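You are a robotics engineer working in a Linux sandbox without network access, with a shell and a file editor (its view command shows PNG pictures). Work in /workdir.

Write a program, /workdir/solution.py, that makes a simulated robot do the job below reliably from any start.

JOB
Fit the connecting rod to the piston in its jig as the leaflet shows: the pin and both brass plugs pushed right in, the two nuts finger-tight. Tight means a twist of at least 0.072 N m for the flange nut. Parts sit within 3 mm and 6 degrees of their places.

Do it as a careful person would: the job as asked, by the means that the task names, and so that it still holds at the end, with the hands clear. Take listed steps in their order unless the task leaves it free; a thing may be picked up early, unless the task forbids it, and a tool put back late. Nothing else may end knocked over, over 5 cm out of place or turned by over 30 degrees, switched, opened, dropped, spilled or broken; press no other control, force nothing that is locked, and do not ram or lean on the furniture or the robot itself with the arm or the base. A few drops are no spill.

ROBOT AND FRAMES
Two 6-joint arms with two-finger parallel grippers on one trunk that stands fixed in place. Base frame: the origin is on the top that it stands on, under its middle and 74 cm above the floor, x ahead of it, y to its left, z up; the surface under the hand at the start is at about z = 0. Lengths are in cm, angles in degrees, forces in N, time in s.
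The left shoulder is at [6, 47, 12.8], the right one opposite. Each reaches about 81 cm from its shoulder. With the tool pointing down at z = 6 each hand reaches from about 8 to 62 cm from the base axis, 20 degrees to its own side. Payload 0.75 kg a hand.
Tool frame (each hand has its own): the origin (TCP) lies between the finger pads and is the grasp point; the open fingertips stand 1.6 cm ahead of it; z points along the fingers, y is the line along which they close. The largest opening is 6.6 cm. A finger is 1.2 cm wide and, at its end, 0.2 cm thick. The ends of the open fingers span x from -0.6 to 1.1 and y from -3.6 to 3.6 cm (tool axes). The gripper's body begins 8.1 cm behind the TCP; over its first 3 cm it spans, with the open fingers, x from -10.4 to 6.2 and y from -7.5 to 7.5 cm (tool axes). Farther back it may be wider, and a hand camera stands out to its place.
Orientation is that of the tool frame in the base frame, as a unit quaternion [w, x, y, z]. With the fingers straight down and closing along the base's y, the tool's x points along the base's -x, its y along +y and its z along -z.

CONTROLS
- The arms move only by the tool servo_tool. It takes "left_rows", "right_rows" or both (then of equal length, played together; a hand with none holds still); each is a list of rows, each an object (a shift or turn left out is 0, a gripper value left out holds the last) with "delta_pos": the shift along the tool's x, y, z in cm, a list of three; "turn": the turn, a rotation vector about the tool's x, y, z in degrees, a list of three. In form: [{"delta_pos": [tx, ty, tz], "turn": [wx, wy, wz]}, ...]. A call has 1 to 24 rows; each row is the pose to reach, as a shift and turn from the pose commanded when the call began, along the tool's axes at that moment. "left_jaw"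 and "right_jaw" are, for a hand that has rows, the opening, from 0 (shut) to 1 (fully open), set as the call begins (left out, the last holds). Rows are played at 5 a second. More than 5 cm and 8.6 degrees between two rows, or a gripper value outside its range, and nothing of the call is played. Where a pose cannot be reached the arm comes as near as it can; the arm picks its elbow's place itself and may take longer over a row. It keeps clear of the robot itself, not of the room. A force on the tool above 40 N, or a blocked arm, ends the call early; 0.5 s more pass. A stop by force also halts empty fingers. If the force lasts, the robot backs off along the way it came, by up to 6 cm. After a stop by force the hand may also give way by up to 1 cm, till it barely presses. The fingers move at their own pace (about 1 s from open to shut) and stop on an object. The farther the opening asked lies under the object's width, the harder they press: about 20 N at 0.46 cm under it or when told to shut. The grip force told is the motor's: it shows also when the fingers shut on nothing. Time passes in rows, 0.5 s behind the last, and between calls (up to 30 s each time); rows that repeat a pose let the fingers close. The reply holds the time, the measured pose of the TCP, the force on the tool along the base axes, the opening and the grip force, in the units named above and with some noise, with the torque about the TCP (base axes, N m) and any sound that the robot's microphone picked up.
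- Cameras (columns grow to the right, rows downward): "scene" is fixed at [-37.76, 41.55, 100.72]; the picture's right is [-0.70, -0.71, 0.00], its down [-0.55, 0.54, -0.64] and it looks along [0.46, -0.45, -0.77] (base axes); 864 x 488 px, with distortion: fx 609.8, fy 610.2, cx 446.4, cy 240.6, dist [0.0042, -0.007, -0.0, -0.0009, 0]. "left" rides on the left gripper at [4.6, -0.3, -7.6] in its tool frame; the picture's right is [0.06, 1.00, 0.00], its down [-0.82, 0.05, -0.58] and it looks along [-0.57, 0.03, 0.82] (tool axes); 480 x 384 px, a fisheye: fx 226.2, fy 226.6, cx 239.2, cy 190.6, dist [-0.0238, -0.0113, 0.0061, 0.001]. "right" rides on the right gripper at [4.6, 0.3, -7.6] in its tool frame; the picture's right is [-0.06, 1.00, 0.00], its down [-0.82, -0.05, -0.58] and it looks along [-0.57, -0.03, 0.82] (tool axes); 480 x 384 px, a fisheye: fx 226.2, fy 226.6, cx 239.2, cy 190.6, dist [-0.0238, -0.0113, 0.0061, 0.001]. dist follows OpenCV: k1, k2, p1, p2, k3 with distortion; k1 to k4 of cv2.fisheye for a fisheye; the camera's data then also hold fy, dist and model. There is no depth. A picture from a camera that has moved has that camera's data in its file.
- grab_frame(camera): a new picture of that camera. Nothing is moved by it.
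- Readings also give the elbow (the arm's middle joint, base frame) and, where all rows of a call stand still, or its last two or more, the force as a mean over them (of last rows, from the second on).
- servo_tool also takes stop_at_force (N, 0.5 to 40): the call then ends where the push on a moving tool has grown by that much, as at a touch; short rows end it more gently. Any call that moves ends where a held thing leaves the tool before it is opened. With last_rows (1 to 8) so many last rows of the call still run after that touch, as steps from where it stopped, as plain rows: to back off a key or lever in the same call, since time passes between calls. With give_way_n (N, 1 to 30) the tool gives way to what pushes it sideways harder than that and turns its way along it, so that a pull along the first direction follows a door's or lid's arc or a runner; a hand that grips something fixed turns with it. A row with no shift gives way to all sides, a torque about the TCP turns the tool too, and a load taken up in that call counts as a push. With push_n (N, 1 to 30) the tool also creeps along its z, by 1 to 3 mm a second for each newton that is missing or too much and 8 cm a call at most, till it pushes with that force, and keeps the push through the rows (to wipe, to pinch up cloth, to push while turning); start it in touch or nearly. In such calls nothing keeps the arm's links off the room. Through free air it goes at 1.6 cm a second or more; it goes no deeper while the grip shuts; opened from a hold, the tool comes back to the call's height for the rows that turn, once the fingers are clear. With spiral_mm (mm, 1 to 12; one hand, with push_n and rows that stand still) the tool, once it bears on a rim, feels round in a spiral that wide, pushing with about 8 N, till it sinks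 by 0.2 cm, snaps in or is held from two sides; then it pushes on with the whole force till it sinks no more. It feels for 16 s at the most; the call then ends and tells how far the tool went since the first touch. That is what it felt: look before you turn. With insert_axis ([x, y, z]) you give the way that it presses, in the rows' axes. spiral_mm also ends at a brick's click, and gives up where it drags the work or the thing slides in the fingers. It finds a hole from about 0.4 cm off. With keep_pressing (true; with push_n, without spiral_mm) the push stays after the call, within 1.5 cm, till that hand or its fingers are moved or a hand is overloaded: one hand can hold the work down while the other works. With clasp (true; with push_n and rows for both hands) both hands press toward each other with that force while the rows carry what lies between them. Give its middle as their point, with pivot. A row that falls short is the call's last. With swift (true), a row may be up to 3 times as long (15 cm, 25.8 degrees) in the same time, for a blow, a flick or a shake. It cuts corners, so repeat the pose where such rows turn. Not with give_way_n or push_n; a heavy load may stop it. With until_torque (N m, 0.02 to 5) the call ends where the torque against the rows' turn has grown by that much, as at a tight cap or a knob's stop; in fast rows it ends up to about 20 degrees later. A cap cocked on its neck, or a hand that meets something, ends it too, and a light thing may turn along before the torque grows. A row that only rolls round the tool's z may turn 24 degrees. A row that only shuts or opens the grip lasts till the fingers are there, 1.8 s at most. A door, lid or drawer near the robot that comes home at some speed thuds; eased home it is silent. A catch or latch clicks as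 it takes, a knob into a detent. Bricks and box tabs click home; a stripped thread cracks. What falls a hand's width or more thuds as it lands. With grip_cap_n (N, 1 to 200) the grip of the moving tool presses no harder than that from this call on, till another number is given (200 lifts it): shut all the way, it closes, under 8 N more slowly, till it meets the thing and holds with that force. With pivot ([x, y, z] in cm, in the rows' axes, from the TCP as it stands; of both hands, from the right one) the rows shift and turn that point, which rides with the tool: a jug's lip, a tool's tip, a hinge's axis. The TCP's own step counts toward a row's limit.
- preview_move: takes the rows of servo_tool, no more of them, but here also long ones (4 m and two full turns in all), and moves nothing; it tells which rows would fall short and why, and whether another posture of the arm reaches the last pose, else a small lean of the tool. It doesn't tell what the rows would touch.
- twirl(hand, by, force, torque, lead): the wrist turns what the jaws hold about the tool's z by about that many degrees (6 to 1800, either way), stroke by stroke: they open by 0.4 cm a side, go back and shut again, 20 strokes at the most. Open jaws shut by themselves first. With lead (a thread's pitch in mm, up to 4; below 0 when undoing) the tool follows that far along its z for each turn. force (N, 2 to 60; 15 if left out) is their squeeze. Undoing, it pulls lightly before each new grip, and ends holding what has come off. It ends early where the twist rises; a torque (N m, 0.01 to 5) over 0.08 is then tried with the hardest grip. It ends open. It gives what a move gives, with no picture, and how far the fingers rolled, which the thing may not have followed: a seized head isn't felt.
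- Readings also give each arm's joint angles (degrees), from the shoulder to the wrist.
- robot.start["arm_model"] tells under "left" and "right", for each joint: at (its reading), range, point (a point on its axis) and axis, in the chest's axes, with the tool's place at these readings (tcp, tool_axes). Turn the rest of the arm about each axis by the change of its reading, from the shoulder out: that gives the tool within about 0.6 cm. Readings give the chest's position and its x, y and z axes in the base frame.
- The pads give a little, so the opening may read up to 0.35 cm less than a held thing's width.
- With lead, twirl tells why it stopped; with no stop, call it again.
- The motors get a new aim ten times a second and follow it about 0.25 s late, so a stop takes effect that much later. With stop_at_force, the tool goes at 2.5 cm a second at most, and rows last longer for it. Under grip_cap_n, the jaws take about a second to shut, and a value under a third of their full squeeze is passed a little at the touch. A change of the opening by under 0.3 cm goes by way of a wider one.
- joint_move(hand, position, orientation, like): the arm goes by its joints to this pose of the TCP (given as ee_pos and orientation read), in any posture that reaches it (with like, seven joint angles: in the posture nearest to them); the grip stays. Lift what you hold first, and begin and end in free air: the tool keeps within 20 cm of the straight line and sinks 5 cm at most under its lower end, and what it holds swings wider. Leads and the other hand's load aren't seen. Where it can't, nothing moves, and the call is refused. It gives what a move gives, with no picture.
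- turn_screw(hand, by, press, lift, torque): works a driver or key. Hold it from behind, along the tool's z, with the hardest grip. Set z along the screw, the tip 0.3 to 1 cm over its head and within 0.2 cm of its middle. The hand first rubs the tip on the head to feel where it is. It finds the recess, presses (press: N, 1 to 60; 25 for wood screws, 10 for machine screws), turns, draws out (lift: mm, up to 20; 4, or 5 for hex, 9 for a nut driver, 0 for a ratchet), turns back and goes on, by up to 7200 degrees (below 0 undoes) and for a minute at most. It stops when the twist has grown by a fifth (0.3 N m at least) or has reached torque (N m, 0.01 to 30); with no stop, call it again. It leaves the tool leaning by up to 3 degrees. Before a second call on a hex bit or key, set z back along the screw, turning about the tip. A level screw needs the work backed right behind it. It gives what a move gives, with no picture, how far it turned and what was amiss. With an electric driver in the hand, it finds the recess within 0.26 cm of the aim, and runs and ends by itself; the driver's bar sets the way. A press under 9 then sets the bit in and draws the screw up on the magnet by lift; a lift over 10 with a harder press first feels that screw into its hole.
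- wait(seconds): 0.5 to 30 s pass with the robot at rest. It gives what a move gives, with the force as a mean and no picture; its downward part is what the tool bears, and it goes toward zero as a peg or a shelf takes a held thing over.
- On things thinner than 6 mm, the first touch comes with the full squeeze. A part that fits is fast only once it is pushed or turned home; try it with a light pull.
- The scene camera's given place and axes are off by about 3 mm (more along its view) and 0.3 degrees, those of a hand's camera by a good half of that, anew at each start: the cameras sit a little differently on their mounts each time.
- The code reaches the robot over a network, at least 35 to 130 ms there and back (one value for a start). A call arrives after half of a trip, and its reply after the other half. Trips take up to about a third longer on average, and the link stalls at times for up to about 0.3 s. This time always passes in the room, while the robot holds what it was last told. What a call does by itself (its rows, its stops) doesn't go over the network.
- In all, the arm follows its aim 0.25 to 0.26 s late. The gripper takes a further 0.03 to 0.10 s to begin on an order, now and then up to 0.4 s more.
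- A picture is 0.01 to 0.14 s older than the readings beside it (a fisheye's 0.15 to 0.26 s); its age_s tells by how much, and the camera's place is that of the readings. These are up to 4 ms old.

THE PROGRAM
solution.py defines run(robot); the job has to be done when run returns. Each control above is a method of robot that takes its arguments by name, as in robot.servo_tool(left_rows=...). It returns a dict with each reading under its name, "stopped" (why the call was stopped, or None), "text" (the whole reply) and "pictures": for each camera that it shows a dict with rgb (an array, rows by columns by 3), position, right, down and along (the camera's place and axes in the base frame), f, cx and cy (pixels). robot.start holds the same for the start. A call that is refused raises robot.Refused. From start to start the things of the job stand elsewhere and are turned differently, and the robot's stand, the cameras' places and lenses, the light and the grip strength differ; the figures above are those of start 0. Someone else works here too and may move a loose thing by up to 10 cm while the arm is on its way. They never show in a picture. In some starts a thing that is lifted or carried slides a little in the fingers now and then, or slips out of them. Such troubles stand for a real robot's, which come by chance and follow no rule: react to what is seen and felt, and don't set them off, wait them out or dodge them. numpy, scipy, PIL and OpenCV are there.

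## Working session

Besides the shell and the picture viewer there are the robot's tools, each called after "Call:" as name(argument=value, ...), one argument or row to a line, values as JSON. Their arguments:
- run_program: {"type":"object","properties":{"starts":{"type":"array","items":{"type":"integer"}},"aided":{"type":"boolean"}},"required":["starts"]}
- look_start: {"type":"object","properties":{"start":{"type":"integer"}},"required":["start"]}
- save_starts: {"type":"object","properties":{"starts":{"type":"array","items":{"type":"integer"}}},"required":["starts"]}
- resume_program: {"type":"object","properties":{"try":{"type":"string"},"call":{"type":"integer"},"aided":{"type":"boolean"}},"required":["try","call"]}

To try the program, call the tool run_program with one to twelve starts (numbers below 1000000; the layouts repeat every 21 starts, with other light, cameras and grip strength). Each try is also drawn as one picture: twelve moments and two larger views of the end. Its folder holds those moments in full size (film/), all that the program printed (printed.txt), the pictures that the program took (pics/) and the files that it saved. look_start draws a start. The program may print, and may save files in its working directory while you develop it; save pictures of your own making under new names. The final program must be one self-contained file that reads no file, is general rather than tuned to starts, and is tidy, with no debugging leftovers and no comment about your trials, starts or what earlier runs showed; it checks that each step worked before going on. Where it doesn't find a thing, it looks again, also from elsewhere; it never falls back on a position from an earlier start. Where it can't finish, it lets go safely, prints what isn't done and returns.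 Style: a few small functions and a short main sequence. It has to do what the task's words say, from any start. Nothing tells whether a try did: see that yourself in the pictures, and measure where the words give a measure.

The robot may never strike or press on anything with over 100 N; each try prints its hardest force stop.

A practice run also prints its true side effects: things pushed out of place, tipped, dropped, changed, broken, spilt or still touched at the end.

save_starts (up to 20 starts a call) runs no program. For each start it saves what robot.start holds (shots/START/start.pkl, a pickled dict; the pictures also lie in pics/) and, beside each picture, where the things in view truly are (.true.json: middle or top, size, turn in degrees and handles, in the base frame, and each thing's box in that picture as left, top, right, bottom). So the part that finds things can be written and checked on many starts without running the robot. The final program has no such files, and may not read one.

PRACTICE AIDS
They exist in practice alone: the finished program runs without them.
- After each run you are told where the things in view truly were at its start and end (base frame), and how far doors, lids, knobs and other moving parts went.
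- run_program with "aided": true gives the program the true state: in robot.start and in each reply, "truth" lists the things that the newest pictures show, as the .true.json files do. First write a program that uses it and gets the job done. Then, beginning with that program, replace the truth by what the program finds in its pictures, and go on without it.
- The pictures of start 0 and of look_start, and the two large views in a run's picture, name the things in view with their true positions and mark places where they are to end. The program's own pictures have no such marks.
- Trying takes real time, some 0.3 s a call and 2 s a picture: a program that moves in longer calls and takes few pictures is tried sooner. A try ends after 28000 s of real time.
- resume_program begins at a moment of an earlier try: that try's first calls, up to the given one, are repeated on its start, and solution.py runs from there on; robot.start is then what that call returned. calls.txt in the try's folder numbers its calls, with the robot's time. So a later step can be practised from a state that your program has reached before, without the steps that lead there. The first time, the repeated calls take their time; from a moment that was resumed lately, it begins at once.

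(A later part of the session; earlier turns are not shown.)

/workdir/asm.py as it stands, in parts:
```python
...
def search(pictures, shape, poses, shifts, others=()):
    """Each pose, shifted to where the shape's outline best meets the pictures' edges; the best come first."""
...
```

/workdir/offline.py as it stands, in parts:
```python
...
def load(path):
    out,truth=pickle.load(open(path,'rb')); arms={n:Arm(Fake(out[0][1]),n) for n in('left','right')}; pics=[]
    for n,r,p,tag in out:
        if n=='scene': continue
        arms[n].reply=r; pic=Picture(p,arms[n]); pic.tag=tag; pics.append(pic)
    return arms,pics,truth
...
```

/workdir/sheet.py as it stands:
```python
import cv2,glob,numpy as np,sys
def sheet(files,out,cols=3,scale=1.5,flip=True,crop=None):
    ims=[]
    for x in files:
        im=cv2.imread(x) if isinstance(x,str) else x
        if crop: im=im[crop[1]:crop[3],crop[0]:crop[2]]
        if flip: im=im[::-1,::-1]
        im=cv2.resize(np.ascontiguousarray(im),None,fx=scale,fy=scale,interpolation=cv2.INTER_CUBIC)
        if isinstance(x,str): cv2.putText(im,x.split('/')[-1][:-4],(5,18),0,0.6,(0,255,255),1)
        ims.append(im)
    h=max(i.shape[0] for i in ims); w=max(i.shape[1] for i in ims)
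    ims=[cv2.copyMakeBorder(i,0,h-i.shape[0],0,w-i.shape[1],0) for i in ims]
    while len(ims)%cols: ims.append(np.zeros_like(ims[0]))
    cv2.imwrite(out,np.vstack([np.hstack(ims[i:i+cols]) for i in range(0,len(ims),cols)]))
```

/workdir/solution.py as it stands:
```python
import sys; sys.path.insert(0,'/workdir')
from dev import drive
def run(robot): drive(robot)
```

```bash
cd /workdir && cat src/j_handling.py src/k_steps.py
```

```text
# ---------------------------------------------------------------- choosing a grip

UP, TIP, PLAY, STEEPEST = np.array([0, 0, 1.0]), np.array([0.315, 0, 1.6]), 0.9, -0.47
DETOUR, UNFIT = 10, 150
FEELERS = ((0, 0), (0, 0), (0.13, 0), (-0.13, 0), (0, 0.1), (0, -0.1), (0, 0), (0.23, 0), (-0.23, 0))


@dataclass
class Seat:
    """Where a part is to go along a way. It is free, and it is let go, so far short of there."""
    pose: np.ndarray
    way: np.ndarray
    free: float
    release: float
    slack: float = 0.25     # by which it may stop short of that
    cost: float = 0
    roll: float = None      # that the wrist should have there
    on_bench: bool = False

    def short(self, distance):
        return at(*(-distance * self.way)) @ self.pose


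def bench_seat(T):
    return Seat(T, -UP, 2, 0.1, np.inf, on_bench=True)


def best_seat(station, arm, hold, seats):
    """The seat that an arm serves best with the tool at hold in the part's frame, and the cost of it."""
    def cost(seat):
        tool = seat.short(seat.release) @ hold
        twist = 0 if seat.roll is None else abs(arm.joints_for(tool)[5] - seat.roll) / 30
        return seat.cost + twist + station.room.cost(arm, tool) + arm.strain(seat.short(seat.free + 1) @ hold)
    return min([(cost(seat), seat) for seat in seats], key=RANK)


def grips_at(room, arms, part, T, grips):
    """The ways to take a part that lies at T, the cheapest first: cost, arm, grip and tool pose."""
    tools = [(grip, T @ turn @ grip.pose) for grip, turn in product(grips, part.turns)]
    options = [(grip.cost + room.grip_cost(arm, tool, grip.width + PLAY), arm, grip, tool)
               for grip, tool in tools if tool[2, 2] < STEEPEST for arm in arms]
    return sorted([option for option in options if option[0] < np.inf], key=RANK)


def free_places(station, part):
    """Poses on bare bench, the nearest to the jig first."""
    bare = cv2.erode(np.uint8(station.bench & (station.heights < 0.5) & ~around(np.zeros(2), 11)), disc(part.size[0] / 2 + 2.5))
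    places = sorted(GRID[::14, ::14][bare[::14, ::14] > 0], key=lambda place: norm((place - station.jig[:2, 3]) * [1, 2]))
    return [at(*place) @ Rz(yaw) for place in places[:30:3] for yaw in AROUND]


class Planner:
    """Chooses how to take a part: for its seat at once, or to lay it on the bench first so that it is taken better."""

    def __init__(self, station, part, seats):
        self.arms, self.part, self.seats = station.arms, part, seats
        self.room, self.places = Room(station.heights, station.exact), free_places(station, part)
        costs = {(arm, grip): best_seat(station, arm, grip.pose, seats)[0] for arm, grip in product(self.arms, part.grips)}
        self.seat_costs = {key: cost - min(costs.values()) for key, cost in costs.items() if cost < np.inf}

    def choose(self, room, T, ranks):
        """The cost, arm, grip and tool pose of the best way to take the part from T, and the seats to bring it to.

        On the way it may be put down in its lays of so many ranks.
        """
        options = [(cost + seat_cost, *pick, self.seats) for (arm, grip), seat_cost in self.seat_costs.items()
                   for cost, *pick in grips_at(room, [arm], self.part, T, [grip])]
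        best = min([(UNFIT, None, None, None, None), *options], key=RANK)
        picks = grips_at(room, self.arms, self.part, T, self.part.spare + self.part.grips) if ranks and best[0] > DETOUR else []
        for rank, (cost, arm, grip, tool) in product(range(ranks), picks):
            if cost + DETOUR * (rank + 1) + 2 < best[0]:
                onward, seat = self.best_place(arm, grip, rank)
                best = min(best, (cost + DETOUR + onward, arm, grip, tool, [seat]), key=RANK)
        return best

    @lru_cache(maxsize=500)
    def best_place(self, arm, grip, rank):
        """Where a grip best puts the part down in a lay of a rank: the cost from there on, and the seat."""
        best = (np.inf, None)
        for (k, lay), turn in product(enumerate(self.part.lays[rank]), self.part.turns):
            for n, place in enumerate(self.places if (lay @ turn @ grip.pose)[2, 2] < STEEPEST else []):
                if best[0] > DETOUR * rank + 2:
                    cost = self.room.grip_cost(arm, at(z=0.1) @ place @ lay @ turn @ grip.pose, grip.width + PLAY)
                    if cost + DETOUR * rank < min(best[0], UNFIT):
                        best = min(best, (cost + self.onward(n, rank, k if rank else 0), bench_seat(place @ lay @ turn)), key=RANK)
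        return best

    @lru_cache(maxsize=2000)
    def onward(self, n, rank, k):
        return self.choose(self.room, self.places[n] @ self.part.lays[rank][k], rank)[0]


# ---------------------------------------------------------------- taking and placing

class Load:
    """A part in a hand."""

    def __init__(self, arm, part, grip, pose):
        self.arm, self.part, self.grip, self.pose = arm, part, grip, pose
        self.origin = arm.tool @ pose

    @property
    def points(self):
        return apply(self.pose, self.part.shape.points[::4])

    def measure(self):
        """See how the part really sits between the fingers, where it may have slid. Gives the picture."""
        picture = self.arm.look()
        if self.arm.gap < 0.7:
            raise Trouble(f"the {self.part.name} has slipped out")
        tool, shape = picture.tool, self.part.shape
        poses = [tool @ at(*TIP) @ Ry(angle) @ at(*-TIP) @ self.pose for angle in range(-18, 19, 2)]
        slid = search([picture], shape, poses, lattice(-0.5, 0.5, 0, 0, -0.3, 0.8, 0.05) @ tool[:3, :3].T)[:3]
        fits = [fit([picture], shape, T, [0.1, 0.02, 0.1, 0.3, 2, 0.5], (4, 3, 2, 2, 2), axes=tool)[:2]
                for T in [tool @ self.pose, *slid]]
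        T, score = max([(fits[0][0], 1.15 * fits[0][1]), *fits[1:]], key=itemgetter(1))
        note("in hand", self.part.name, self.arm.gap, np.array([[s, *six(at(*-TIP) @ inv(tool) @ F @ inv(self.pose) @ at(*TIP))[::2]] for F, s in fits[:2]]).ravel(), T is fits[0][0])
        if score > 0.2:
            self.pose = inv(tool) @ T
        return picture


def take(station, part, T, arm, grip, tool):
    """Take a part that was seen at T, with a last look from just above it."""
    station.leads.append((part, T[:3, 3]))
    station.go(arm, tool @ at(z=-LIFT), grip.width + PLAY, hold=2)
    merit, seen = match([arm.look()], part, [T], lattice(-1.2, 1.2, -1.2, 1.2, 0, 0, 0.05),
                        [0.3, 0.3, 0.05, 1, 1, 4], 1, station.others(part))
    note("last look", part.name, merit, seen[:3, 3] - T[:3, 3], six(seen @ inv(T))[3:])
    if merit < FAINT:
        raise Trouble(f"the {part.name} is no longer there")
    aim, way = seen @ inv(T) @ tool, unit(tool[:3, 2] - 1.5 * UP)
    arm.shunned.append(tool)
    arm.settle(at(*(-2.2 * way)) @ aim, TIP, way, 0.1, 4)
    arm.advance(aim, TIP, way, 7)
    if norm(apply(aim, TIP) - apply(arm.tool, TIP)) < 0.45:
        arm.grip(0)
    miss = six(at(*-TIP) @ inv(arm.tool) @ aim @ at(*TIP))
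    note("gripped", part.name, arm.gap, miss)
    if abs(arm.gap - grip.width) > 0.35:
        let_go(station, arm, grip.width + PLAY)
        raise Trouble(f"the {part.name} was not gripped well")
    arm.shunned.pop()
    station.load = Load(arm, part, grip, at(*TIP) @ pose(miss * [1, 0, 1, 0, 1, 0]) @ at(*-TIP) @ inv(grip.pose))
    station.set_known(**{part.name: []})
    station.forget(part, T)
    arm.move(at(z=LIFT + 1) @ arm.aim, 1.5, 2)
    station.load.measure()


def let_go(station, arm, gap):
    arm.grip(gap)
    station.load = None
    arm.move(arm.aim @ at(z=-LIFT), 1.5, 2)


def put_down(station):
    """Let the load go on the bench and put it on the map."""
    load = station.load
    points = apply(load.arm.tool, load.points)
    station.leads.append((load.part, points.mean(0)))
    if load.arm.gap > 0.7:
        np.maximum.at(station.carved, cells(points), points[:, 2].max())
        station.set_known()
    let_go(station, load.arm, load.grip.width + PLAY)


def jig_offset(station, picture, bore):
    """The small correction of poses by which the jig lies where a picture shows it; for the bore, the piston's turn too."""
    load, jig = station.load, station.jig
    others = station.known[ROD.name] + (moved(picture.tool @ load.pose, load.part.shape.solids) if load else [])
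    starts = [jig, *search([picture], JIG, [jig], lattice(*[-0.6, 0.6] * 3, 0.18), others)]
    T, score, _ = max([fit([picture], JIG, T, [1, 1, 1, 0.15, 0.15, 0.15], (6, 4, 3, 2, 2), others) for T in starts], key=itemgetter(1))
    note("jig offset", score, apply(T @ inv(jig), picture.tool[:3, 3]) - picture.tool[:3, 3])
    if bore:
        turned = search([picture], PISTON, [T @ Rz(yaw) for yaw in range(-4, 5)], np.zeros((1, 3)), others)[0]
        turned, sure, _ = fit([picture], PISTON, turned, [0.005] * 3 + [0.02, 0.02, 2], (2, 2), others)
        note("piston", sure, six(inv(T) @ turned)[5])
        T = turned if sure > 0.3 else T
    return T @ inv(jig) if score > 0.35 else at()


def insert(station, seats):
    """Bring the load to the best of some seats, trying a little to each side where it meets a rim.

    Gives that seat, and the pose that the part has reached.
    """
    load, arm = station.load, station.load.arm
    cost, seat = best_seat(station, arm, inv(load.pose), seats)
    way = seat.way @ seat.pose[:3, :3]
    nose = way * (load.part.shape.points @ way).max()
    for attempt, offset in enumerate(FEELERS):
        if best_seat(station, arm, inv(load.pose), [seat])[0] > min(cost + 8, 60):
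            raise Trouble(f"the {load.part.name} is not held so that it can be fitted")
        if attempt == 0:
            station.go(arm, seat.short(seat.free + 1.5) @ inv(load.pose))
        arm.move(seat.short(seat.free + 0.5) @ inv(load.pose), 1, 2)
        picture = load.measure()
        sideways = picture.tool[:3, 1]
        shift = at(*(offset[0] * np.cross(sideways, seat.way) + offset[1] * sideways))
        shift = shift if seat.on_bench else shift @ jig_offset(station, picture, seat.way[2] == 0)
        point, goal = apply(load.pose, nose), shift @ seat.short(seat.release)
        arm.settle(shift @ seat.short(seat.free) @ inv(load.pose), point, seat.way, 0.06 if seat.slack < 2 else 0.3, 6)
        start = arm.aim
        missing = arm.advance(goal @ inv(load.pose), point, seat.way)
        note("inserted", load.part.name, missing, offset, apply(inv(shift @ seat.pose) @ arm.tool, (-0.17, 0, 1.6)), apply(inv(shift @ seat.pose) @ arm.tool @ load.pose, (0, 0, 0)))
        if missing < seat.slack:
            return seat, at(*(-missing * seat.way)) @ goal
        arm.move(at(*-seat.way) @ start, 1)
    raise Trouble(f"the {load.part.name} does not go in")


def lay_aside(station):
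    """Lay what a hand holds on the bench, or else put it back where it was taken."""
    load = station.load
    if load.arm.gap > 0.7:
        seats = [bench_seat(place @ lay @ turn) for place in free_places(station, load.part)[::2]
                 for lays in load.part.lays for lay in lays for turn in load.part.turns
                 if (lay @ turn @ inv(load.pose))[2, 2] < STEEPEST]
        insert(station, seats or [Seat(load.origin, -UP, LIFT, 0.1, 0.4, on_bench=True)])
    put_down(station)


# ---------------------------------------------------------------- the steps

ORDER = (ROD, PIN, PLUG, PLUG, SHELL, MANDREL, CAP, NUT, NUT)
SHROUD = apply(Ry(90), tube(0.84, 2.5, -2.85, 2.85))
PUSHERS = [at(z=-0.3) @ Ry(180 - lean) @ at(0.17, 0, -1.6) for lean in (40, 31)]
PUSHES = {PIN: (2.45, 3.2), PLUG: (2.85, 1.5)}      # how far from the middle the fingertips end, and their stroke


def install(station, part, seats, finish, home=None):
    """Find a part, bring it to one of its seats and finish it there, over again until that has worked.

    Its home is a pose at which to look for it first. Gives the seat.
    """
    sources = [] if home is None else [home]
    for _ in range(14):
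        try:
            if station.load:
                lay_aside(station)
            T, pictures = find(station, part, sources)
            room = station.room_about(pictures, part, T)
            cost, arm, grip, tool, goals = Planner(station, part, seats).choose(room, T, len(part.lays))
            note("choose", part.name, cost, arm and (arm.name, (part.grips + part.spare).index(grip), goals[0].on_bench and six(goals[0].pose)))
            if not arm:
                raise Trouble(f"the {part.name} is out of reach")
            take(station, part, T, arm, grip, tool)
            seat, reached = insert(station, goals)
            if seat.on_bench:
                put_down(station)
            else:
                sources = [seat.pose] if seat.way[2] else []
                station.leads.append((part, seat.short(seat.free)[:3, 3]))
                finish(station, part, seat, reached)
                station.forget(part, seat.short(seat.free))
                station.fitted += 1
                return seat
        except (Trouble, station.refused) as trouble:
            note("TROUBLE", part.name, trouble)
    raise Lost(f"the {part.name} could not be fitted")


def drop_in(station, part, seat, _):
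    """Let a part go and see that it sits in its place."""
    let_go(station, station.load.arm, station.load.grip.width + PLAY)
    merit, T, _ = examine(station, part, seat.pose)
    miss = six(inv(seat.pose) @ T)
    if merit > FAINT:
        station.set_known(**{part.name: moved(T, part.shape.solids)})
    if merit < FAINT or norm(miss[:3]) > 0.4 or norm(miss[4:]) > 8:
        raise Trouble(f"the {part.name} does not sit right")


def bore_seats(jig, centre, sides, *distances):
    poses = [(jig @ Rz(side) @ at(centre, 0, BORE) @ Rx(roll), roll) for side in sides for roll in (0, 20, -20, 40, -40)]
    return [Seat(T, jig[:3, 0] * round(T[:3, 0] @ jig[:3, 0]), *distances, cost=abs(roll) / 8) for T, roll in poses]


def side_of(station, seat):
    return 180 * (seat.way @ station.jig[:3, 0] < 0)


def push_home(station, part, side):
    """Push a part that stands out of the bore right in with the shut fingertips. Tells whether it is there."""
    (depth, stroke), tail = PUSHES[part], part.shape.points[:, 0].min()
    seats, pushes = bore_seats(station.jig, -depth, [side], stroke, 0), 0
    for _ in range(6):
        _, seat, arm, hold = min([(*best_seat(station, arm, hold, seats), arm, hold)
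                                  for arm, hold in product(station.arms, PUSHERS)], key=RANK)
        with suppress(Trouble):
            picture = station.look(arm, seat.pose @ hold @ at(z=-LIFT))
            goal = jig_offset(station, picture, True) @ seat.pose
            merit, T = match([picture], part, [goal @ at(-tail)], np.outer(np.linspace(-2, 0.7, 55), seat.way),
                             [0.2, 0.02, 0.02, 0.1, 0.1, 0.1], 1, [apply(goal @ at(depth), SHROUD)], goal)
            end = depth - apply(inv(goal) @ T, (tail, 0, 0))[0]
            note("pushed", part.name, pushes, merit, end)
            if pushes and (merit < FAINT or end < 3 + pushes / 10):
                return merit > FAINT
            arm.grip(0)
            arm.settle(goal @ at(-stroke) @ hold, TIP, seat.way, 0.1, 4)
            start = arm.aim
            arm.advance(goal @ hold, TIP, seat.way)
            pushes += 1
            arm.move(start, 1)
    raise Lost(f"the {part.name} sticks in the bore")


def push_in(station, part, seat, _):
    """Let a part go in the bore and push it home."""
    let_go(station, station.load.arm, 2.6)
    if not push_home(station, part, side_of(station, seat)):
        raise Trouble(f"the {part.name} has not stayed in the bore")


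def fit_plugs(station, side):
    """The second plug may push the first one out a little, so that one is pushed once more."""
    seats = [bore_seats(station.jig, -1.8, [side + turn], 2.8, 0.2, 0.45) for turn in (0, 180)]
    for each in seats:
        install(station, PLUG, each, push_in)
    if not push_home(station, PLUG, side):
        station.fitted -= 1
        install(station, PLUG, seats[0], push_in)


def top_seats(T, *distances, turns=HALVES, roll=None):
    return [Seat(T @ turn, -UP, *distances, roll=roll) for turn in turns]


def big_end(station):
    """Where the big end of the rod stands now: the jig's pockets leave it some play along the pin."""
    place = station.jig @ at(z=SPLIT)
    with suppress(Trouble):
        merit, T, _ = examine(station, ROD, place)
        if merit > FAINT:
            miss = inv(place) @ T
            place = place @ at(np.clip(miss[0, 3], -0.3, 0.3)) @ Rz(heading(miss[:, 0]))
    station.set_known(**{ROD.name: moved(place, ROD.shape.solids)})
    return place


def hover(arm, target):
    """Bring the fingertips to a height and about over a point."""
    for _ in range(5):
        miss = target - apply(arm.tool, (0, 0, 1.6))
        note("hover", miss)
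        if abs(miss[2]) < 0.12 and norm(miss[:2]) < 0.25:
            break
        arm.move(at(*(miss * [0.5, 0.5, 0.8])) @ arm.aim, 0.5)


def run_down(arm, foot, height):
    """Turn the held nut stroke by stroke, from a height over its foot, till it stops."""
    while True:
        start = arm.joints[5]
        stopped = arm.roll(125 - start, until_torque=0.07)
        height -= PITCH * (arm.joints[5] - start) / 360
        note("stroke", start, arm.joints[5] - start, stopped, height, apply(arm.tool, (0, 0, 1.6)) - foot, arm.gap)
        slipped = arm.gap < 0.9
        arm.grip(2.4)
        if slipped or height < (0.3 if stopped else -0.3) or abs(arm.joints[5] - start) < 10:
            return
        arm.roll(-60 * ((arm.joints[5] + 135) // 60))
        hover(arm, foot + UP * (max(height, 0) + 0.45))
        arm.grip(0)


def tighten(arm, foot):
    """Take the nut in the middle of the pads and turn it about its axis. Tells whether it has held against that."""
    arm.move(at(z=2) @ arm.aim, 1)
    tool = at(*(foot + 0.42 * UP)) @ Rz(heading(arm.tool[:, 0]) + 180 + 60 * (arm.joints[5] > 60)) @ DOWN @ at(*-TIP)
    arm.move(at(z=2) @ tool)
    arm.settle(at(z=1) @ tool, TIP, -UP, 0.1, 3)
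    arm.advance(tool, TIP, -UP)
    arm.grip(0)
    start, gap, before = arm.joints[5], arm.gap, arm.reply[arm.name + "_torque"]
    stopped = arm.follow([arm.aim @ at(*TIP) @ Rz(angle) @ at(*-TIP) for angle in np.linspace(1.5, 33, 22)], until_torque=0.11)
    note("tightened", stopped, arm.joints[5] - start, gap, arm.gap, before, arm.reply[arm.name + "_torque"])
    return 0.9 < gap < 1.6 and (stopped or arm.gap > gap + 0.08)


def screw_on(station, part, seat, reached):
    """Run a nut down its stud, tighten it and see that it is down."""
    arm, station.load = station.load.arm, None
    foot, height = np.r_[apply(arm.tool, (0.115, 0, 1.6))[:2], reached[2, 3] - seat.release], seat.release
    start = arm.aim
    for attempt in range(4):
        tight = False
        with suppress(Trouble):
            if attempt:
                station.go(arm, at(z=3) @ start, 2.4)
                hover(arm, foot + UP * (height + 0.45))
                arm.grip(0)
            run_down(arm, foot, height)
            tight = tighten(arm, foot)
        let_go(station, arm, 2.6)
        merit, T, _ = examine(station, part, at(*seat.pose[:3, 3]) @ Rz(heading(arm.tool[:, 0]) + 180))
        miss = T[:3, 3] - seat.pose[:3, 3]
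        if merit < DOUBTFUL or norm(miss[:2]) > 0.4:
            raise Trouble("the nut has not stayed on its stud")
        if tight and miss[2] < 0.2:
            return
        height = max(miss[2], 0)
    raise Lost("the nut does not come tight")


def assemble(station):
    station.survey()
    station.calibrate()
    install(station, ROD, top_seats(station.jig @ at(z=SPLIT), 4.3, 0.05), drop_in, station.find_holder())
    seat = install(station, PIN, bore_seats(station.jig, 0, (0, 180), 5.7, 2.35, 0.9), push_in)
    fit_plugs(station, side_of(station, seat))
    for part, *distances in ((SHELL, 2.2, 0.5), (MANDREL, 2.6, 0.05), (CAP, 4, 0.8)):
        install(station, part, top_seats(big_end(station), *distances), drop_in)
    for y in (STUD_Y, -STUD_Y):
        stud = big_end(station) @ at(0, y, CAP_HEIGHT)
        install(station, NUT, top_seats(stud, 1.7, 0.75, 0.2, turns=[Rz(a) for a in AROUND], roll=-115), screw_on)


def run(robot):
    station = Station(robot)
    try:
        assemble(station)
    except (Trouble, Lost, robot.Refused) as trouble:
        print(f"Stopped because {trouble}. Not done:", ", ".join(part.name for part in ORDER[station.fitted:]))
    for _ in range(3):
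        with suppress(Trouble, robot.Refused):
            if station.load:
                lay_aside(station)
            if station.busy:
                station.park(station.busy)
```

```bash
cd /workdir && cat src/f_bench.py; cat t_self.py; cat lg.sh
```

```text
# ---------------------------------------------------------------- the bench from above

CELL, LIFT = 0.25, 4.5
GRID = np.stack(np.meshgrid(np.arange(-24, 56, CELL), np.arange(-64, 64, CELL), indexing="ij"), -1)
LEVELS = (0, 0.4, 0.8, 1.2, 1.7, 2.3, 3, 4, 5.5, 7, 9, 11, 13, 15, 18, 21, 24, 27)
BODY = (((0, 0, 0), (0, 0, 5.1), 5, 4), ((-0.6, 0, 0), (-11.4, 0, 60), 3.2, 4),     # capsules: foot, axis, radius, weight
        ((6, 47, 0), (0, 0, 5.1), 10.8, 4), ((6, 47, 0), (0, 0, 16), 8.5, 1))


def around(place, radius):
    return norm(GRID - place[:2], axis=-1) < radius


def cells(points):
    index = np.clip(np.round((points[..., :2] - GRID[0, 0]) / CELL).astype(int), 0, np.array(GRID.shape[:2]) - 1)
    return index[..., 0], index[..., 1]


def disc(radius):
    return cv2.getStructuringElement(cv2.MORPH_ELLIPSE, (2 * round(radius / CELL) + 1,) * 2)


def tops(solids):
    """The height of solids over each cell."""
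    heights = np.zeros(GRID.shape[:2], np.float32)
    for solid in solids:
        for face in solid[np.cross(solid[:, 1] - solid[:, 0], solid[:, 2] - solid[:, 0])[:, 2] > 1e-6]:
            i, j = cells(face)
            patch = heights[i.min():i.max() + 1, j.min():j.max() + 1]
            cover = cv2.fillConvexPoly(np.zeros_like(patch), np.c_[j - j.min(), i - i.min()], face[:, 2].max())
            np.maximum(patch, cover, out=patch)
    return heights


def carve(pictures, ignored=None):
    """For each cell the lowest height through which a picture sees bare bench, or the ignored shape at its pose."""
    heights = np.full(GRID.shape[:2], 28, np.float32)
    for picture in pictures:
        red, blue, _ = cv2.split(picture.tones())
        bare = np.uint8((red + blue < 0.13) & (abs(red - blue) < 0.17))
        if ignored:
            bare |= cv2.dilate(picture.silhouette(*ignored), np.ones((7, 7)))
        bare = cv2.erode(bare, np.ones((3, 3)))
        eye = picture.camera[:3, 3]
        distance = norm(GRID - eye[:2], axis=-1)
        for z in LEVELS:
            todo = np.nonzero((heights > z) & (distance < 1.8 * (eye[2] - z)))
            u, v = picture.pixels(np.insert(GRID[todo], 2, z, 1)).round().astype(int).T
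            heights[todo] = np.where(np.pad(bare, 1)[np.clip(v + 1, 0, 385), np.clip(u + 1, 0, 481)], z, heights[todo])
    return heights


def plan_view(pictures, grid):
    """The tones just above the bench, as the median over the pictures that look down on them."""
    points = np.insert(grid, 2, 0.9, -1)
    stack = np.array([picture.sample(picture.tones(), points) for picture in pictures])
    for tones, picture in zip(stack, pictures):
        eye = picture.camera[:3, 3]
        tones[norm(grid - eye[:2], axis=-1) > 1.1 * eye[2]] = np.nan
    stack.sort(0)
    return np.nan_to_num(np.take_along_axis(stack, np.isfinite(stack).sum(0, keepdims=True) // 2 % len(stack), 0)[0])


def likeness(tones, colour):
    mean, spread = np.float32(colour)
    return np.exp(-0.5 * (((tones - mean) / spread) ** 2).sum(-1))


def patches(tones, grid, size, colour, count):
    """The oblongs of a size that best have a colour and stand out from their surroundings: their scores and poses."""
    step = grid[1, 0, 0] - grid[0, 0, 0]
    radius = int((norm(size) / 2 + 1) / step)
    window = np.moveaxis(np.mgrid[-radius:radius + 1, -radius:radius + 1, 0:1][..., 0], 0, -1) * step

    def mean(image, mask):
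        return cv2.filter2D(image, -1, np.float32(mask / mask.sum()))

    scores, yaws, alike = [], range(0, 180, 15), likeness(tones, colour)
    for yaw in yaws:
        along, across, _ = np.moveaxis(apply(Rz(-yaw), window), -1, 0)
        beyond, beside = abs(along) - size[0] / 2, abs(across) - size[1] / 2
        core, ends, sides = (beyond < -0.1) & (beside < -0.1), abs(beyond - 0.5) < 0.3, abs(beside - 0.5) < 0.3
        strips = [ends & (beside < 0) & (k * along > 0) for k in (1, -1)]
        strips += [sides & (beyond < 0) & (k * across > 0) for k in (1, -1)]
        inner = mean(tones, core)
        contrast = 1 - 1 / (1 + np.array([(mean(tones, s) - inner) ** 2 @ np.float32([100, 100, 8]) for s in strips]))
        scores.append(mean(alike, core) * np.sqrt(contrast[:2].mean(0)) * contrast[2:].min(0))
    best, which, found = np.max(scores, 0), np.argmax(scores, 0), []
    for _ in range(count):
        i = np.unravel_index(best.argmax(), best.shape)
        found.append((best[i], at(*grid[i][:2]) @ Rz(yaws[which[i]])))
        best[norm(grid - grid[i], axis=-1) < 0.8 * size[1]] = 0
    return found


HAND_BODY = np.vstack([lattice(-3.5, 2.5, -7.5, 7.5, -10.2, -7.3, 3), lattice(2.5, 6.2, -2, 2, -11.5, -7.8, 2.5),
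                       lattice(-12.5, -7, -3.3, 3.3, -14, -9.7, 3), lattice(-3, 3, -3, 3, -23, -12, 6)])


@lru_cache(maxsize=None)
def finger_points(gap):
    """Points on the edges of the fingers: those of their tips, and the rest."""
    points = Shape(finger_solids(gap), 0.4).points
    return points[points[:, 2] > -1.5], points[points[:, 2] < -1.5][::3]


def hand_points(gap):
    return np.vstack([HAND_BODY, *[points[::2] for points in finger_points(round(gap))]])


def in_robot(points):
    """How deep points reach into the robot's trunk or into a foot of its arms, with a margin."""
    points, depth = np.where([False, True, False], abs(points), points), 0
    for foot, axis, radius, weight in BODY:
        along = np.clip((points - foot) @ axis / np.dot(axis, axis), 0, 1)
        depth = np.maximum(depth, weight * (radius - norm(points - foot - along[..., None] * axis, axis=-1)))
    return depth


class Room:
    """The heights of what stands on the bench, and what it costs to put a hand somewhere among it."""

    def __init__(self, heights, exact, floor=0):
        self.heights, self.exact, self.floor = heights, cv2.dilate(exact, disc(0.25)), floor
        self.near, self.close, self.wide = (cv2.dilate(heights, disc(radius)) for radius in (0.25, 0.75, 1.5))

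    def depth(self, points):
        """How deep points reach into things or into the robot itself, with a margin."""
        index, level = cells(points), points[..., 2] - 1.25
        return np.max([self.close[index] - level, np.clip(self.wide[index] - level, 0, 0.3), in_robot(points)], 0)

    def cost(self, arm, T, points=HAND_BODY):
        """Below 10 is fair for a hand at T."""
        strain = arm.strain(T)
        return strain if strain == np.inf else strain + 10 * np.sqrt(self.depth(arm.body(T, points)).max())

    def grip_cost(self, arm, T, gap):
        """The cost of reaching down to T with open fingers."""
        tips, rest = (apply(T, points) for points in finger_points(round(gap, 1)))
        cost = np.inf if tips[:, 2].min() < self.floor + 0.05 else self.cost(arm, T)
        if cost < np.inf:
            cost += (arm.strain(at(z=LIFT) @ T) + self.cost(arm, T @ at(z=-LIFT))) / 2 + 8 * abs(T[2, 1])
            cost += 10 * np.sqrt(in_robot(rest).max())
            cost += sum(12 * np.clip(heights[cells(points)] - points[:, 2], 0, 1.5).mean() ** 0.5
                        for points, heights in ((tips, self.heights), (tips, self.near), (rest, self.near)))
            cost += sum(20 * np.clip(self.exact[cells(points)] - points[:, 2], 0, 1.5).max() for points in (tips, rest))
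        return cost

    def route(self, arm, end, points):
        """Poses that take some points of the hand and its load clear of everything to a pose."""
        def leg(start, path):
            places = np.array([arm.body(T, points) for T in [start, *path]])
            depths = self.depth(np.concatenate([places[1:], (places[1:] + places[:-1]) / 2])).max(1)
            return len(path) + 10 * np.sqrt(depths).sum(), depths.max(), path

        def ways_out(T):
            home, sideways = unit(arm.shoulder[:2, 3] - T[:2, 3]), unit(T[:2, 1])
            vias = [at(*(home * back), up) @ T for up, back in product((0, 4, 9, 16, 24), (0, 8, -8))]
            vias += [at(*(sideways * step)) @ T for step in (7, -7)]
            ways = [leg(T, line(T, via)) for via in vias if arm.strain(via) < 9 or via is vias[0]]
            inward = min([leg(T, path + arm.swing(path[-1], arm.drawn_in(path[-1]))) for *_, path in ways], key=RANK)
            return sorted([*ways, inward], key=RANK)

        cost, worst, best = leg(arm.aim, arm.swing(arm.aim, end))
        if worst > 0:
            for (a, d, out), (b, e, back) in product(ways_out(arm.aim), ways_out(end)):
                if a + b + 4 < cost:
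                    c, f, across = leg(out[-1], arm.swing(out[-1], back[-1]))
                    if a + b + c < cost:
                        cost, worst, best = a + b + c, max(d, e, f), out + across + back[-2::-1] + [end]
        note("route", len(best), cost - len(best), worst)
        if worst > 1 + max(self.depth(arm.body(T, points)).max() for T in (arm.aim, end)):
            raise Trouble(f"the {arm.name} arm finds no free way")
        return best

    def views(self, arm, target, distances, count):
        """Hand poses that look at a target from different sides: their costs and poses."""
        options, points = [], hand_points(OPEN)
        for azimuth, elevation, distance in product(range(0, 360, 20), (55, 70), distances):
            T = view(target, azimuth, elevation, distance)
            ray = np.linspace(target, (T @ arm.mount)[:3, 3], 20)[5:]
            cost = self.cost(arm, T, points) + 10 * (self.heights[cells(ray)] > ray[:, 2]).any()
            options.append([cost + (elevation - 55) / 15 + (distance - distances[0]) / 3, azimuth, T])
        chosen = []
        for _ in range(count):
            cost, azimuth, T = min(options, key=RANK)
            chosen.append((cost, T))
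            for option in options:
                option[0] += 16 * max(np.cos(np.radians(option[1] - azimuth)), 0) ** 2
        return sorted(chosen, key=lambda option: arm.joints_for(option[1])[5])


from offline import *
import re
d=pickle.load(open('runs/020_start9/prev.pkl','rb'))
print(d[1][1][:1500]); 
ok=[];bad=[]
for cm,txt in d:
    if txt.startswith('REF'): continue
    rows={int(m[1]):m[2] for m in re.finditer(r'row (\d+): ([^;)]*)',txt)}
    first=min(rows) if rows else 99
    for i,T in enumerate(cm,1):
        if i<first and i>=8: ok.append(T)
        elif i==first and "robot's body" in rows[i] : bad.append(T)
print(len(ok),len(bad))
def dist(P,a,b):
    a=np.array(a,float);ax=np.subtract(b,a); t=np.clip((P-a)@ax/(ax@ax),0,1); return norm(P-a-t[:,None]*ax,axis=1).min()
fing=np.vstack(finger_points(6.6))
def feats(T): return [dist(apply(T,p),(6,-47,0),(6,-47,5.1)) for p in (HAND_BODY,fing,np.zeros((1,3)))]+[dist(apply(T,HAND_BODY),(6,-47,0),(6,-47,18))]
A=np.array([feats(T) for T in ok if T[1,3]<-22]); B=np.array([feats(T) for T in bad if T[1,3]<-22])
print('ok smallest body',np.sort(A[:,0])[:40]); print('ok smallest fingers',np.sort(A[:,1])[:20]); print('ok smallest ext',np.sort(A[:,3])[:20])
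print(B[np.argsort(-B[:,0])][:40])
#!/bin/bash
# lg.sh RUN [extra filter] : compact log
grep -vE "sighting|route [0-9]+ 0.0 0.0|spot pin [0-9.]+ 0\.[01][0-9]? 0 |look for|views [a-z]+ \[[0-9. ]{0,16}\]|settle|holder|advance|hover${2:+|$2}" runs/$1/log.txt | cut -c1-${W:-220} | sed -E 's/ +/ /g; s/connecting rod/rod/'
```

```bash
cd /workdir && cat offline.py && cat > t_self2.py <<'E'
from offline import *
import re
d=pickle.load(open('runs/035_start19/prev.pkl','rb'))
print(len(d)); print(d[0][0]); print(d[0][2][:1500]); print(d[1][2][:1500])
from collections import Counter
c=Counter()
for k,p,t in d:
    rows={int(m[1]):m[2] for m in re.finditer(r'row (\d+): ([^;)]*)',t)}
    c[re.sub(r'[\d.]+','N',rows[min(rows)]) if rows else None]+=1
for k,v in c.most_common(): print(v,k)
E
python t_self2.py; ls runs/035_start19; cat runs/035_start19/solution.py 2>/dev/null | head -50
```

```text
from asm import *
import pickle,time
from sheet import sheet
np.set_printoptions(precision=2,suppress=True,linewidth=170)
class Fake:
    def __init__(s,r): s.start=r
def load(path):
    out,truth=pickle.load(open(path,'rb')); arms={n:Arm(Fake(out[0][1]),n) for n in('left','right')}; pics=[]
    for n,r,p,tag in out:
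        if n=='scene': continue
        arms[n].reply=r; pic=Picture(p,arms[n]); pic.tag=tag; pics.append(pic)
    return arms,pics,truth
def draw(p,uvs,scale=3,box=None,flip=True):
    im=cv2.resize(p.rgb[:,:,::-1],None,fx=scale,fy=scale,interpolation=cv2.INTER_CUBIC)
    for uv,col in zip(uvs,[(0,0,255),(255,255,0),(0,255,255),(255,0,255)]*5):
        for u,v in uv: cv2.circle(im,(int(((u+.5)*scale-.5)*8),int(((v+.5)*scale-.5)*8)),6,col,-1,cv2.LINE_AA,3)
    if box is not None: b=np.maximum((np.array(box)*scale).astype(int),0); im=im[b[1]:b[3],b[0]:b[2]]
    return np.ascontiguousarray(im[::-1,::-1]) if flip else im
def closeup(p,uvs,size=400,pad=8):
    uv=np.vstack(uvs)
    if not len(uv): return draw(p,[],size/480)
    c=(uv.max(0)+uv.min(0))/2; h=(uv.max(0)-uv.min(0)).max()/2+pad
    return draw(p,uvs,size/2/h,[c[0]-h,c[1]-h,c[0]+h,c[1]+h])
TRUTH=pickle.load(open('/workdir/truth.pkl','rb'))
import json,glob
def run_pictures(run):
    """Pictures rebuilt from a run folder"""
    class R: pass
    arms={}; pics=[]
    for n in('left','right'):
        a=Arm.__new__(Arm); a.name=n; a.side=1 if n=='left' else -1; a.shoulder=at(6,47*a.side,12.79); a.mount=MOUNTS[n]; a.error=np.zeros(12); arms[n]=a
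    for f in sorted(glob.glob(f'/workdir/runs/{run}/pics/*.json')):
        n=f.split('_')[-1][:-5]
        if n not in arms: continue
        d=json.load(open(f)); d['rgb']=cv2.imread(f[:-5]+'.png')[:,:,::-1].copy(); C=np.eye(4); C[:3]=np.array([d['right'],d['down'],d['along'],d['position']]).T
        T=C@inv(MOUNTS[n]); x,y,z,w=Rotation.from_matrix(T[:3,:3]).as_quat(); a=arms[n]
        a.reply={n+'_orientation':[w,x,y,z],n+'_ee_pos':T[:3,3],n+'_gripper_width':6.58}; p=Picture(d,a); p.file=f; pics.append(p)
    return list(arms.values()),pics
def station(s):
    st,out,truth=pickle.load(open(glob.glob(f'/workdir/runs/02[56]_start{21+s}/out.pkl')[0],'rb')); st.fitted=0; [a.__dict__.setdefault("trail",[]) for a in st.arms]; st.set_known(); return st,out,truth
def put_arm(a,T):
    a.sent=a.shoulder@forward(a.joints_for(T)); x,y,z,w=Rotation.from_matrix(a.sent[:3,:3]).as_quat(); a.reply=dict(a.reply); a.reply[a.name+'_orientation']=[w,x,y,z]; a.reply[a.name+'_ee_pos']=a.sent[:3,3]
560
(-32.64055533838912, np.float64(1.5), 14.750468617030087, -40.31418117609003, np.int64(0), 2.4)
left hand would fall short: row 21, 22, 23, 24 (row 21: the arm would meet the robot's body; short by 0.6 cm and 0.0 degrees; no clear posture reaches the last pose from here)
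left hand would fall short: row 9, 10, 11, 12, 13, 14, 15, 16, 17, 18, 19, 20, 21, 22, 23, 24 (row 9: the arm would meet the robot's body; short by 0.5 cm and 0.0 degrees; no clear posture reaches the last pose from here)
411 the arm would meet the robot's body
148 joint N at its end (N is at the shoulder
1 None
calls.txt
film
film.png
pics
prev.pkl
printed.txt
solution.py
import sys; sys.path.insert(0,'/workdir')
from dev import *
import re
def run(robot):
    L=Arm(robot,'left'); rng=np.random.default_rng(0); out=[]; t0=time.time()
    L.move(at(8,22,28)@DOWN@Rz(-60),gap=2.4,hold=4)
    def probe(az,z,yaw,lean,roll,gap):
        Ts=[at(6,47)@Rz(az)@at(r,0,z)@Rz(yaw)@Ry(180-lean)@Rx(roll)@at(*-TIP) for r in np.r_[19,17.5,16.5,15.5,np.arange(14.8,9.5,-.35)]]
        if max(L.strain(Ts[0]),L.strain(Ts[8]))>25: return
        H=at(z=10)@Ts[0]
        if L.strain(H)>25: return
        S=L.swing(L.aim,H); path=[S[int(i)] for i in np.linspace(0,len(S)-1,5)[1:]]+Ts
        rows=[six(inv(L.sent)@P) for P in path]
        try: txt=robot.preview_move(left_rows=[{"delta_pos": list(d[:3]), "turn": list(d[3:])} for d in rows])['text']
        except robot.Refused as e: txt='REFUSED '+str(e)
        out.append(((az,z,yaw,lean,roll,gap),path,txt)); return True
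    while len(out)<500 and time.time()-t0<330:
        probe(rng.uniform(-125,20),rng.choice([.4,.4,1.5,3,5.5]),rng.uniform(0,360),rng.uniform(-42,60),rng.choice([0,0,0,15,-15]),2.4)
    pickle.dump(out,open('prev.pkl','wb'))
    for gap in(6.6,0):
        L.grip(gap); L.grip(gap)
        for a,_,_ in out[:30]: probe(*a[:5],gap)
    pickle.dump(out,open('prev.pkl','wb')); print(len(out),time.time()-t0)
```

```bash
cd /workdir && cat > t_self2.py <<'E'
from offline import *
import re
d=pickle.load(open('runs/035_start19/prev.pkl','rb'))
R=np.r_[19,17.5,16.5,15.5,np.arange(14.8,9.5,-.35)]
res=[]
for k,p,t in d:
    rows={int(m[1]):m[2] for m in re.finditer(r'row (\d+): ([^;)]*)',t)}
    m=re.search(r'fall short: row ([\d, ]+)',t)
    allrows=[int(x) for x in m[1].split(',') if x.strip()] if m else []
    first=min(rows) if rows else 25
    why=rows.get(first,'')
    res.append((k,p,first,why,allrows,t))
from collections import Counter
print(Counter((r[2],r[3][:10]) for r in res).most_common())
for r in res:
    if 'joint' in r[3]: print(np.array(r[0]),r[5][:300]); 
E
python t_self2.py | head -30
```

```text
[((4, 'joint 6 at'), 93), ((3, 'joint 6 at'), 55), ((9, 'the arm wo'), 39), ((5, 'the arm wo'), 33), ((12, 'the arm wo'), 32), ((17, 'the arm wo'), 30), ((18, 'the arm wo'), 30), ((13, 'the arm wo'), 27), ((16, 'the arm wo'), 26), ((14, 'the arm wo'), 25), ((15, 'the arm wo'), 22), ((10, 'the arm wo'), 21), ((19, 'the arm wo'), 21), ((20, 'the arm wo'), 20), ((8, 'the arm wo'), 19), ((11, 'the arm wo'), 17), ((6, 'the arm wo'), 17), ((7, 'the arm wo'), 16), ((21, 'the arm wo'), 9), ((22, 'the arm wo'), 5), ((24, 'the arm wo'), 1), ((25, ''), 1), ((23, 'the arm wo'), 1)]
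[-120.89    0.4   241.42   24.01    0.      2.4 ] left hand would fall short: row 3, 4, 5, 6, 7, 8, 9, 10, 11, 12, 13, 14, 15, 16, 17, 18, 19, 20, 21, 22, 23, 24 (row 3: joint 6 at its end (1 is at the shoulder); short by 2.2 cm and 124.0 degrees; no clear posture reaches the last pose from here)
[-25.6    5.5  247.84  -2.33  15.     2.4 ] left hand would fall short: row 4, 5, 6, 7, 8, 9, 10, 11, 12, 13, 14, 15, 16, 17, 18, 19, 20, 21, 22, 23, 24 (row 4: joint 6 at its end (1 is at the shoulder); short by 1.8 cm and 88.0 degrees; no clear posture reaches the last pose from here)
[-72.06   3.   226.48  52.57   0.     2.4 ] left hand would fall short: row 3, 4, 5, 6, 7, 8, 9, 10, 11, 12, 13, 14, 15, 16, 17, 18, 19, 20, 21, 22, 23, 24 (row 3: joint 6 at its end (1 is at the shoulder); short by 1.3 cm and 118.0 degrees; no clear posture reaches the last pose from here)
[-64.87   0.4  256.01  53.07  15.     2.4 ] left hand would fall short: row 4, 5, 6, 7, 8, 9, 10, 11, 12, 13, 14, 15, 16, 17, 18, 19, 20, 21, 22, 23, 24 (row 4: joint 6 at its end (1 is at the shoulder); short by 0.5 cm and 49.0 degrees; no clear posture reaches the last pose from here)
[-55.4    0.4  288.68  52.2    0.     2.4 ] left hand would fall short: row 4, 5, 6, 7, 8, 9, 10, 11, 12, 13, 14, 15, 16, 17, 18, 19, 20, 21, 22, 23, 24 (row 4: joint 6 at its end (1 is at the shoulder); short by 0.5 cm and 59.0 degrees; no clear posture reaches the last pose from here)
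[-87.46   0.4  319.72 -18.96   0.     2.4 ] left hand would fall short: row 4, 5, 6, 7, 8, 9, 10, 11, 12, 13, 14, 15, 16, 17, 18, 19, 20, 21, 22, 23, 24 (row 4: joint 6 at its end (1 is at the shoulder); short by 2.2 cm and 154.0 degrees; no clear posture reaches the last pose from here)
[-106.94    3.    211.     14.52    0.      2.4 ] left hand would fall short: row 3, 4, 5, 6, 7, 8, 9, 10, 11, 12, 13, 14, 15, 16, 17, 18, 19, 20, 21, 22, 23, 24 (row 3: joint 6 at its end (1 is at the shoulder); short by 1.7 cm and 106.0 degrees; no clear posture reaches the last pose from here)
[-27.31   0.4  255.92   4.96   0.     2.4 ] left hand would fall short: row 4, 5, 6, 7, 8, 9, 10, 11, 12, 13, 14, 15, 16, 17, 18, 19, 20, 21, 22, 23, 24 (row 4: joint 6 at its end (1 is at the shoulder); short by 1.5 cm and 81.0 degrees; no clear posture reaches the last pose from here)
[ -7.04   1.5  235.84  51.2   15.     2.4 ] left hand would fall short: row 4, 5, 6, 7, 8, 9, 10, 11, 12, 13, 14, 15, 16, 17, 18, 19, 20, 21, 22, 23, 24 (row 4: joint 6 at its end (1 is at the shoulder); short by 0.9 cm and 39.0 degrees; no clear posture reaches the last pose from here)
[ 19.13   0.4  174.79   1.11  15.     2.4 ] left hand would fall short: row 4, 5, 6, 7, 8, 9, 10, 11, 12, 13, 14, 15, 16, 17, 18, 19, 20, 21, 22, 23, 24 (row 4: joint 6 at its end (1 is at the shoulder); short by 0.7 cm and 22.0 degrees; no clear posture reaches the last pose from here)
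[-65.99   0.4  267.98  44.89   0.     2.4 ] left hand would fall short: row 4, 5, 6, 7, 8, 9, 10, 11, 12, 13, 14, 15, 16, 17, 18, 19, 20, 21, 22, 23, 24 (row 4: joint 6 at its end (1 is at the shoulder); short by 0.6 cm and 56.0 degrees; no clear posture reaches the last pose from here)
[-104.85    0.4   295.6    58.15   15.      2.4 ] left hand would fall short: row 4, 5, 6, 7, 8, 9, 10, 11, 12, 13, 14, 15, 16, 17, 18, 19, 20, 21, 22, 23, 24 (row 4: joint 6 at its end (1 is at the shoulder); short by 0.7 cm and 65.0 degrees; no clear posture reaches the last pose from here)
[-123.24    0.4   258.03   23.9    15.      2.4 ] left hand would fall short: row 3, 4, 5, 6, 7, 8, 9, 10, 11, 12, 13, 14, 15, 16, 17, 18, 19, 20, 21, 22, 23, 24 (row 3: joint 6 at its end (1 is at the shoulder); short by 2.6 cm and 133.0 degrees; no clear posture reaches the last pose from here)
[-91.31   1.5  231.73  32.03  15.     2.4 ] left hand would fall short: row 3, 4, 5, 6, 7, 8, 9, 10, 11, 12, 13, 14, 15, 16, 17, 18, 19, 20, 21, 22, 23, 24 (row 3: joint 6 at its end (1 is at the shoulder); short by 1.6 cm and 120.0 degrees; no clear posture reaches the last pose from here)
[-119.11    0.4   340.21  -25.42    0.      2.4 ] left hand would fall short: row 4, 5, 6, 7, 8, 9, 10, 11, 12, 13, 14, 15, 16, 17, 18, 19, 20, 21, 22, 23, 24 (row 4: joint 6 at its end (1 is at the shoulder); short by 2.7 cm and 166.0 degrees; no clear posture reaches the last pose from here)
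[-48.4    5.5  279.92 -24.65   0.     2.4 ] left hand would fall short: row 4, 5, 6, 7, 8, 9, 10, 11, 12, 13, 14, 15, 16, 17, 18, 19, 20, 21, 22, 23, 24 (row 4: joint 6 at its end (1 is at the shoulder); short by 1.6 cm and 126.0 degrees; no clear posture reaches the last pose from here)
[-41.31   1.5  241.89  35.57   0.     2.4 ] left hand would fall short: row 4, 5, 6, 7, 8, 9, 10, 11, 12, 13, 14, 15, 16, 17, 18, 19, 20, 21, 22, 23, 24 (row 4: joint 6 at its end (1 is at the shoulder); short by 0.5 cm and 46.0 degrees; no clear posture reaches the last pose from here)
[-24.37   0.4  263.84  11.04   0.     2.4 ] left hand would fall short: row 4, 5, 6, 7, 8, 9, 10, 11, 12, 13, 14, 15, 16, 17, 18, 19, 20, 21, 22, 23, 24 (row 4: joint 6 at its end (1 is at the shoulder); short by 1.7 cm and 83.0 degrees; no clear posture reaches the last pose from here)
[-87.55   0.4  256.18  44.1    0.     2.4 ] left hand would fall short: row 3, 4, 5, 6, 7, 8, 9, 10, 11, 12, 13, 14, 15, 16, 17, 18, 19, 20, 21, 22, 23, 24 (row 3: joint 6 at its end (1 is at the shoulder); short by 1.7 cm and 134.0 degrees; no clear posture reaches the last pose from here)
[-26.72   0.4  207.26  15.47   0.     2.4 ] left hand would fall short: row 4, 5, 6, 7, 8, 9, 10, 11, 12, 13, 14, 15, 16, 17, 18, 19, 20, 21, 22, 23, 24 (row 4: joint 6 at its end (1 is at the shoulder); short by 0.5 cm and 28.0 degrees; no clear posture reaches the last pose from here)
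[-32.57   5.5  200.98  -2.5   15.     2.4 ] left hand would fall short: row 3, 4, 5, 6, 7, 8, 9, 10, 11, 12, 13, 14, 15, 16, 17, 18, 19, 20, 21, 22, 23, 24 (row 3: joint 6 at its end (1 is at the shoulder); short by 2.1 cm and 115.0 degrees; no clear posture reaches the last pose from here)
[-45.87   5.5  219.89  -2.95  15.     2.4 ] left hand would fall short: row 3, 4, 5, 6, 7, 8, 9, 10, 11, 12, 13, 14, 15, 16, 17, 18, 19, 20, 21, 22, 23, 24 (row 3: joint 6 at its end (1 is at the shoulder); short by 1.9 cm and 129.0 degrees; no clear posture reaches the last pose from here)
[-113.21    0.4   339.01  -15.29  -15.      2.4 ] left hand would fall short: row 4, 5, 6, 7, 8, 9, 10, 11, 12, 13, 14, 15, 16, 17, 18, 19, 20, 21, 22, 23, 24 (row 4: joint 6 at its end (1 is at the shoulder); short by 2.8 cm and 165.0 degrees; no clear posture reaches the last pose from here)
[-62.09   0.4  221.1   -8.94  15.     2.4 ] left hand would fall short: row 3, 4, 5, 6, 7, 8, 9, 10, 11, 12, 13, 14, 15, 16, 17, 18, 19, 20, 21, 22, 23, 24 (row 3: joint 6 at its end (1 is at the shoulder); short by 2.0 cm and 135.0 degrees; no clear posture reaches the last pose from here)
[-124.1     0.4   243.58   25.     15.      2.4 ] left hand would fall short: row 3, 4, 5, 6, 7, 8, 9, 10, 11, 12, 13, 14, 15, 16, 17, 18, 19, 20, 21, 22, 23, 24 (row 3: joint 6 at its end (1 is at the shoulder); short by 2.4 cm and 128.0 degrees; no clear posture reaches the last pose from here)
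[-108.02    1.5   290.29    4.01    0.      2.4 ] left hand would fall short: row 4, 5, 6, 7, 8, 9, 10, 11, 12, 13, 14, 15, 16, 17, 18, 19, 20, 21, 22, 23, 24 (row 4: joint 6 at its end (1 is at the shoulder); short by 2.0 cm and 111.0 degrees; no clear posture reaches the last pose from here)
[-76.89   1.5  261.15   6.54   0.     2.4 ] left hand would fall short: row 4, 5, 6, 7, 8, 9, 10, 11, 12, 13, 14, 15, 16, 17, 18, 19, 20, 21, 22, 23, 24 (row 4: joint 6 at its end (1 is at the shoulder); short by 1.2 cm and 83.0 degrees; no clear posture reaches the last pose from here)
[-103.36    3.    265.38   45.76    0.      2.4 ] left hand would fall short: row 3, 4, 5, 6, 7, 8, 9, 10, 11, 12, 13, 14, 15, 16, 17, 18, 19, 20, 21, 22, 23, 24 (row 3: joint 6 at its end (1 is at the shoulder); short by 1.6 cm and 135.0 degrees; no clear posture reaches the last pose from here)
[-99.79   3.   307.62 -28.45  15.     2.4 ] left hand would fall short: row 4, 5, 6, 7, 8, 9, 10, 11, 12, 13, 14, 15, 16, 17, 18, 19, 20, 21, 22, 23, 24 (row 4: joint 6 at its end (1 is at the shoulder); short by 1.9 cm and 144.0 degrees; no clear posture reaches the last pose from here)Traceback (most recent call last):
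  File "/workdir/t_self2.py", line 16, in <module>
    if 'joint' in r[3]: print(np.array(r[0]),r[5][:300]);
                        ~~~~~^^^^^^^^^^^^^^^^^^^^^^^^^^^
BrokenPipeError: [Errno 32] Broken pipe
```

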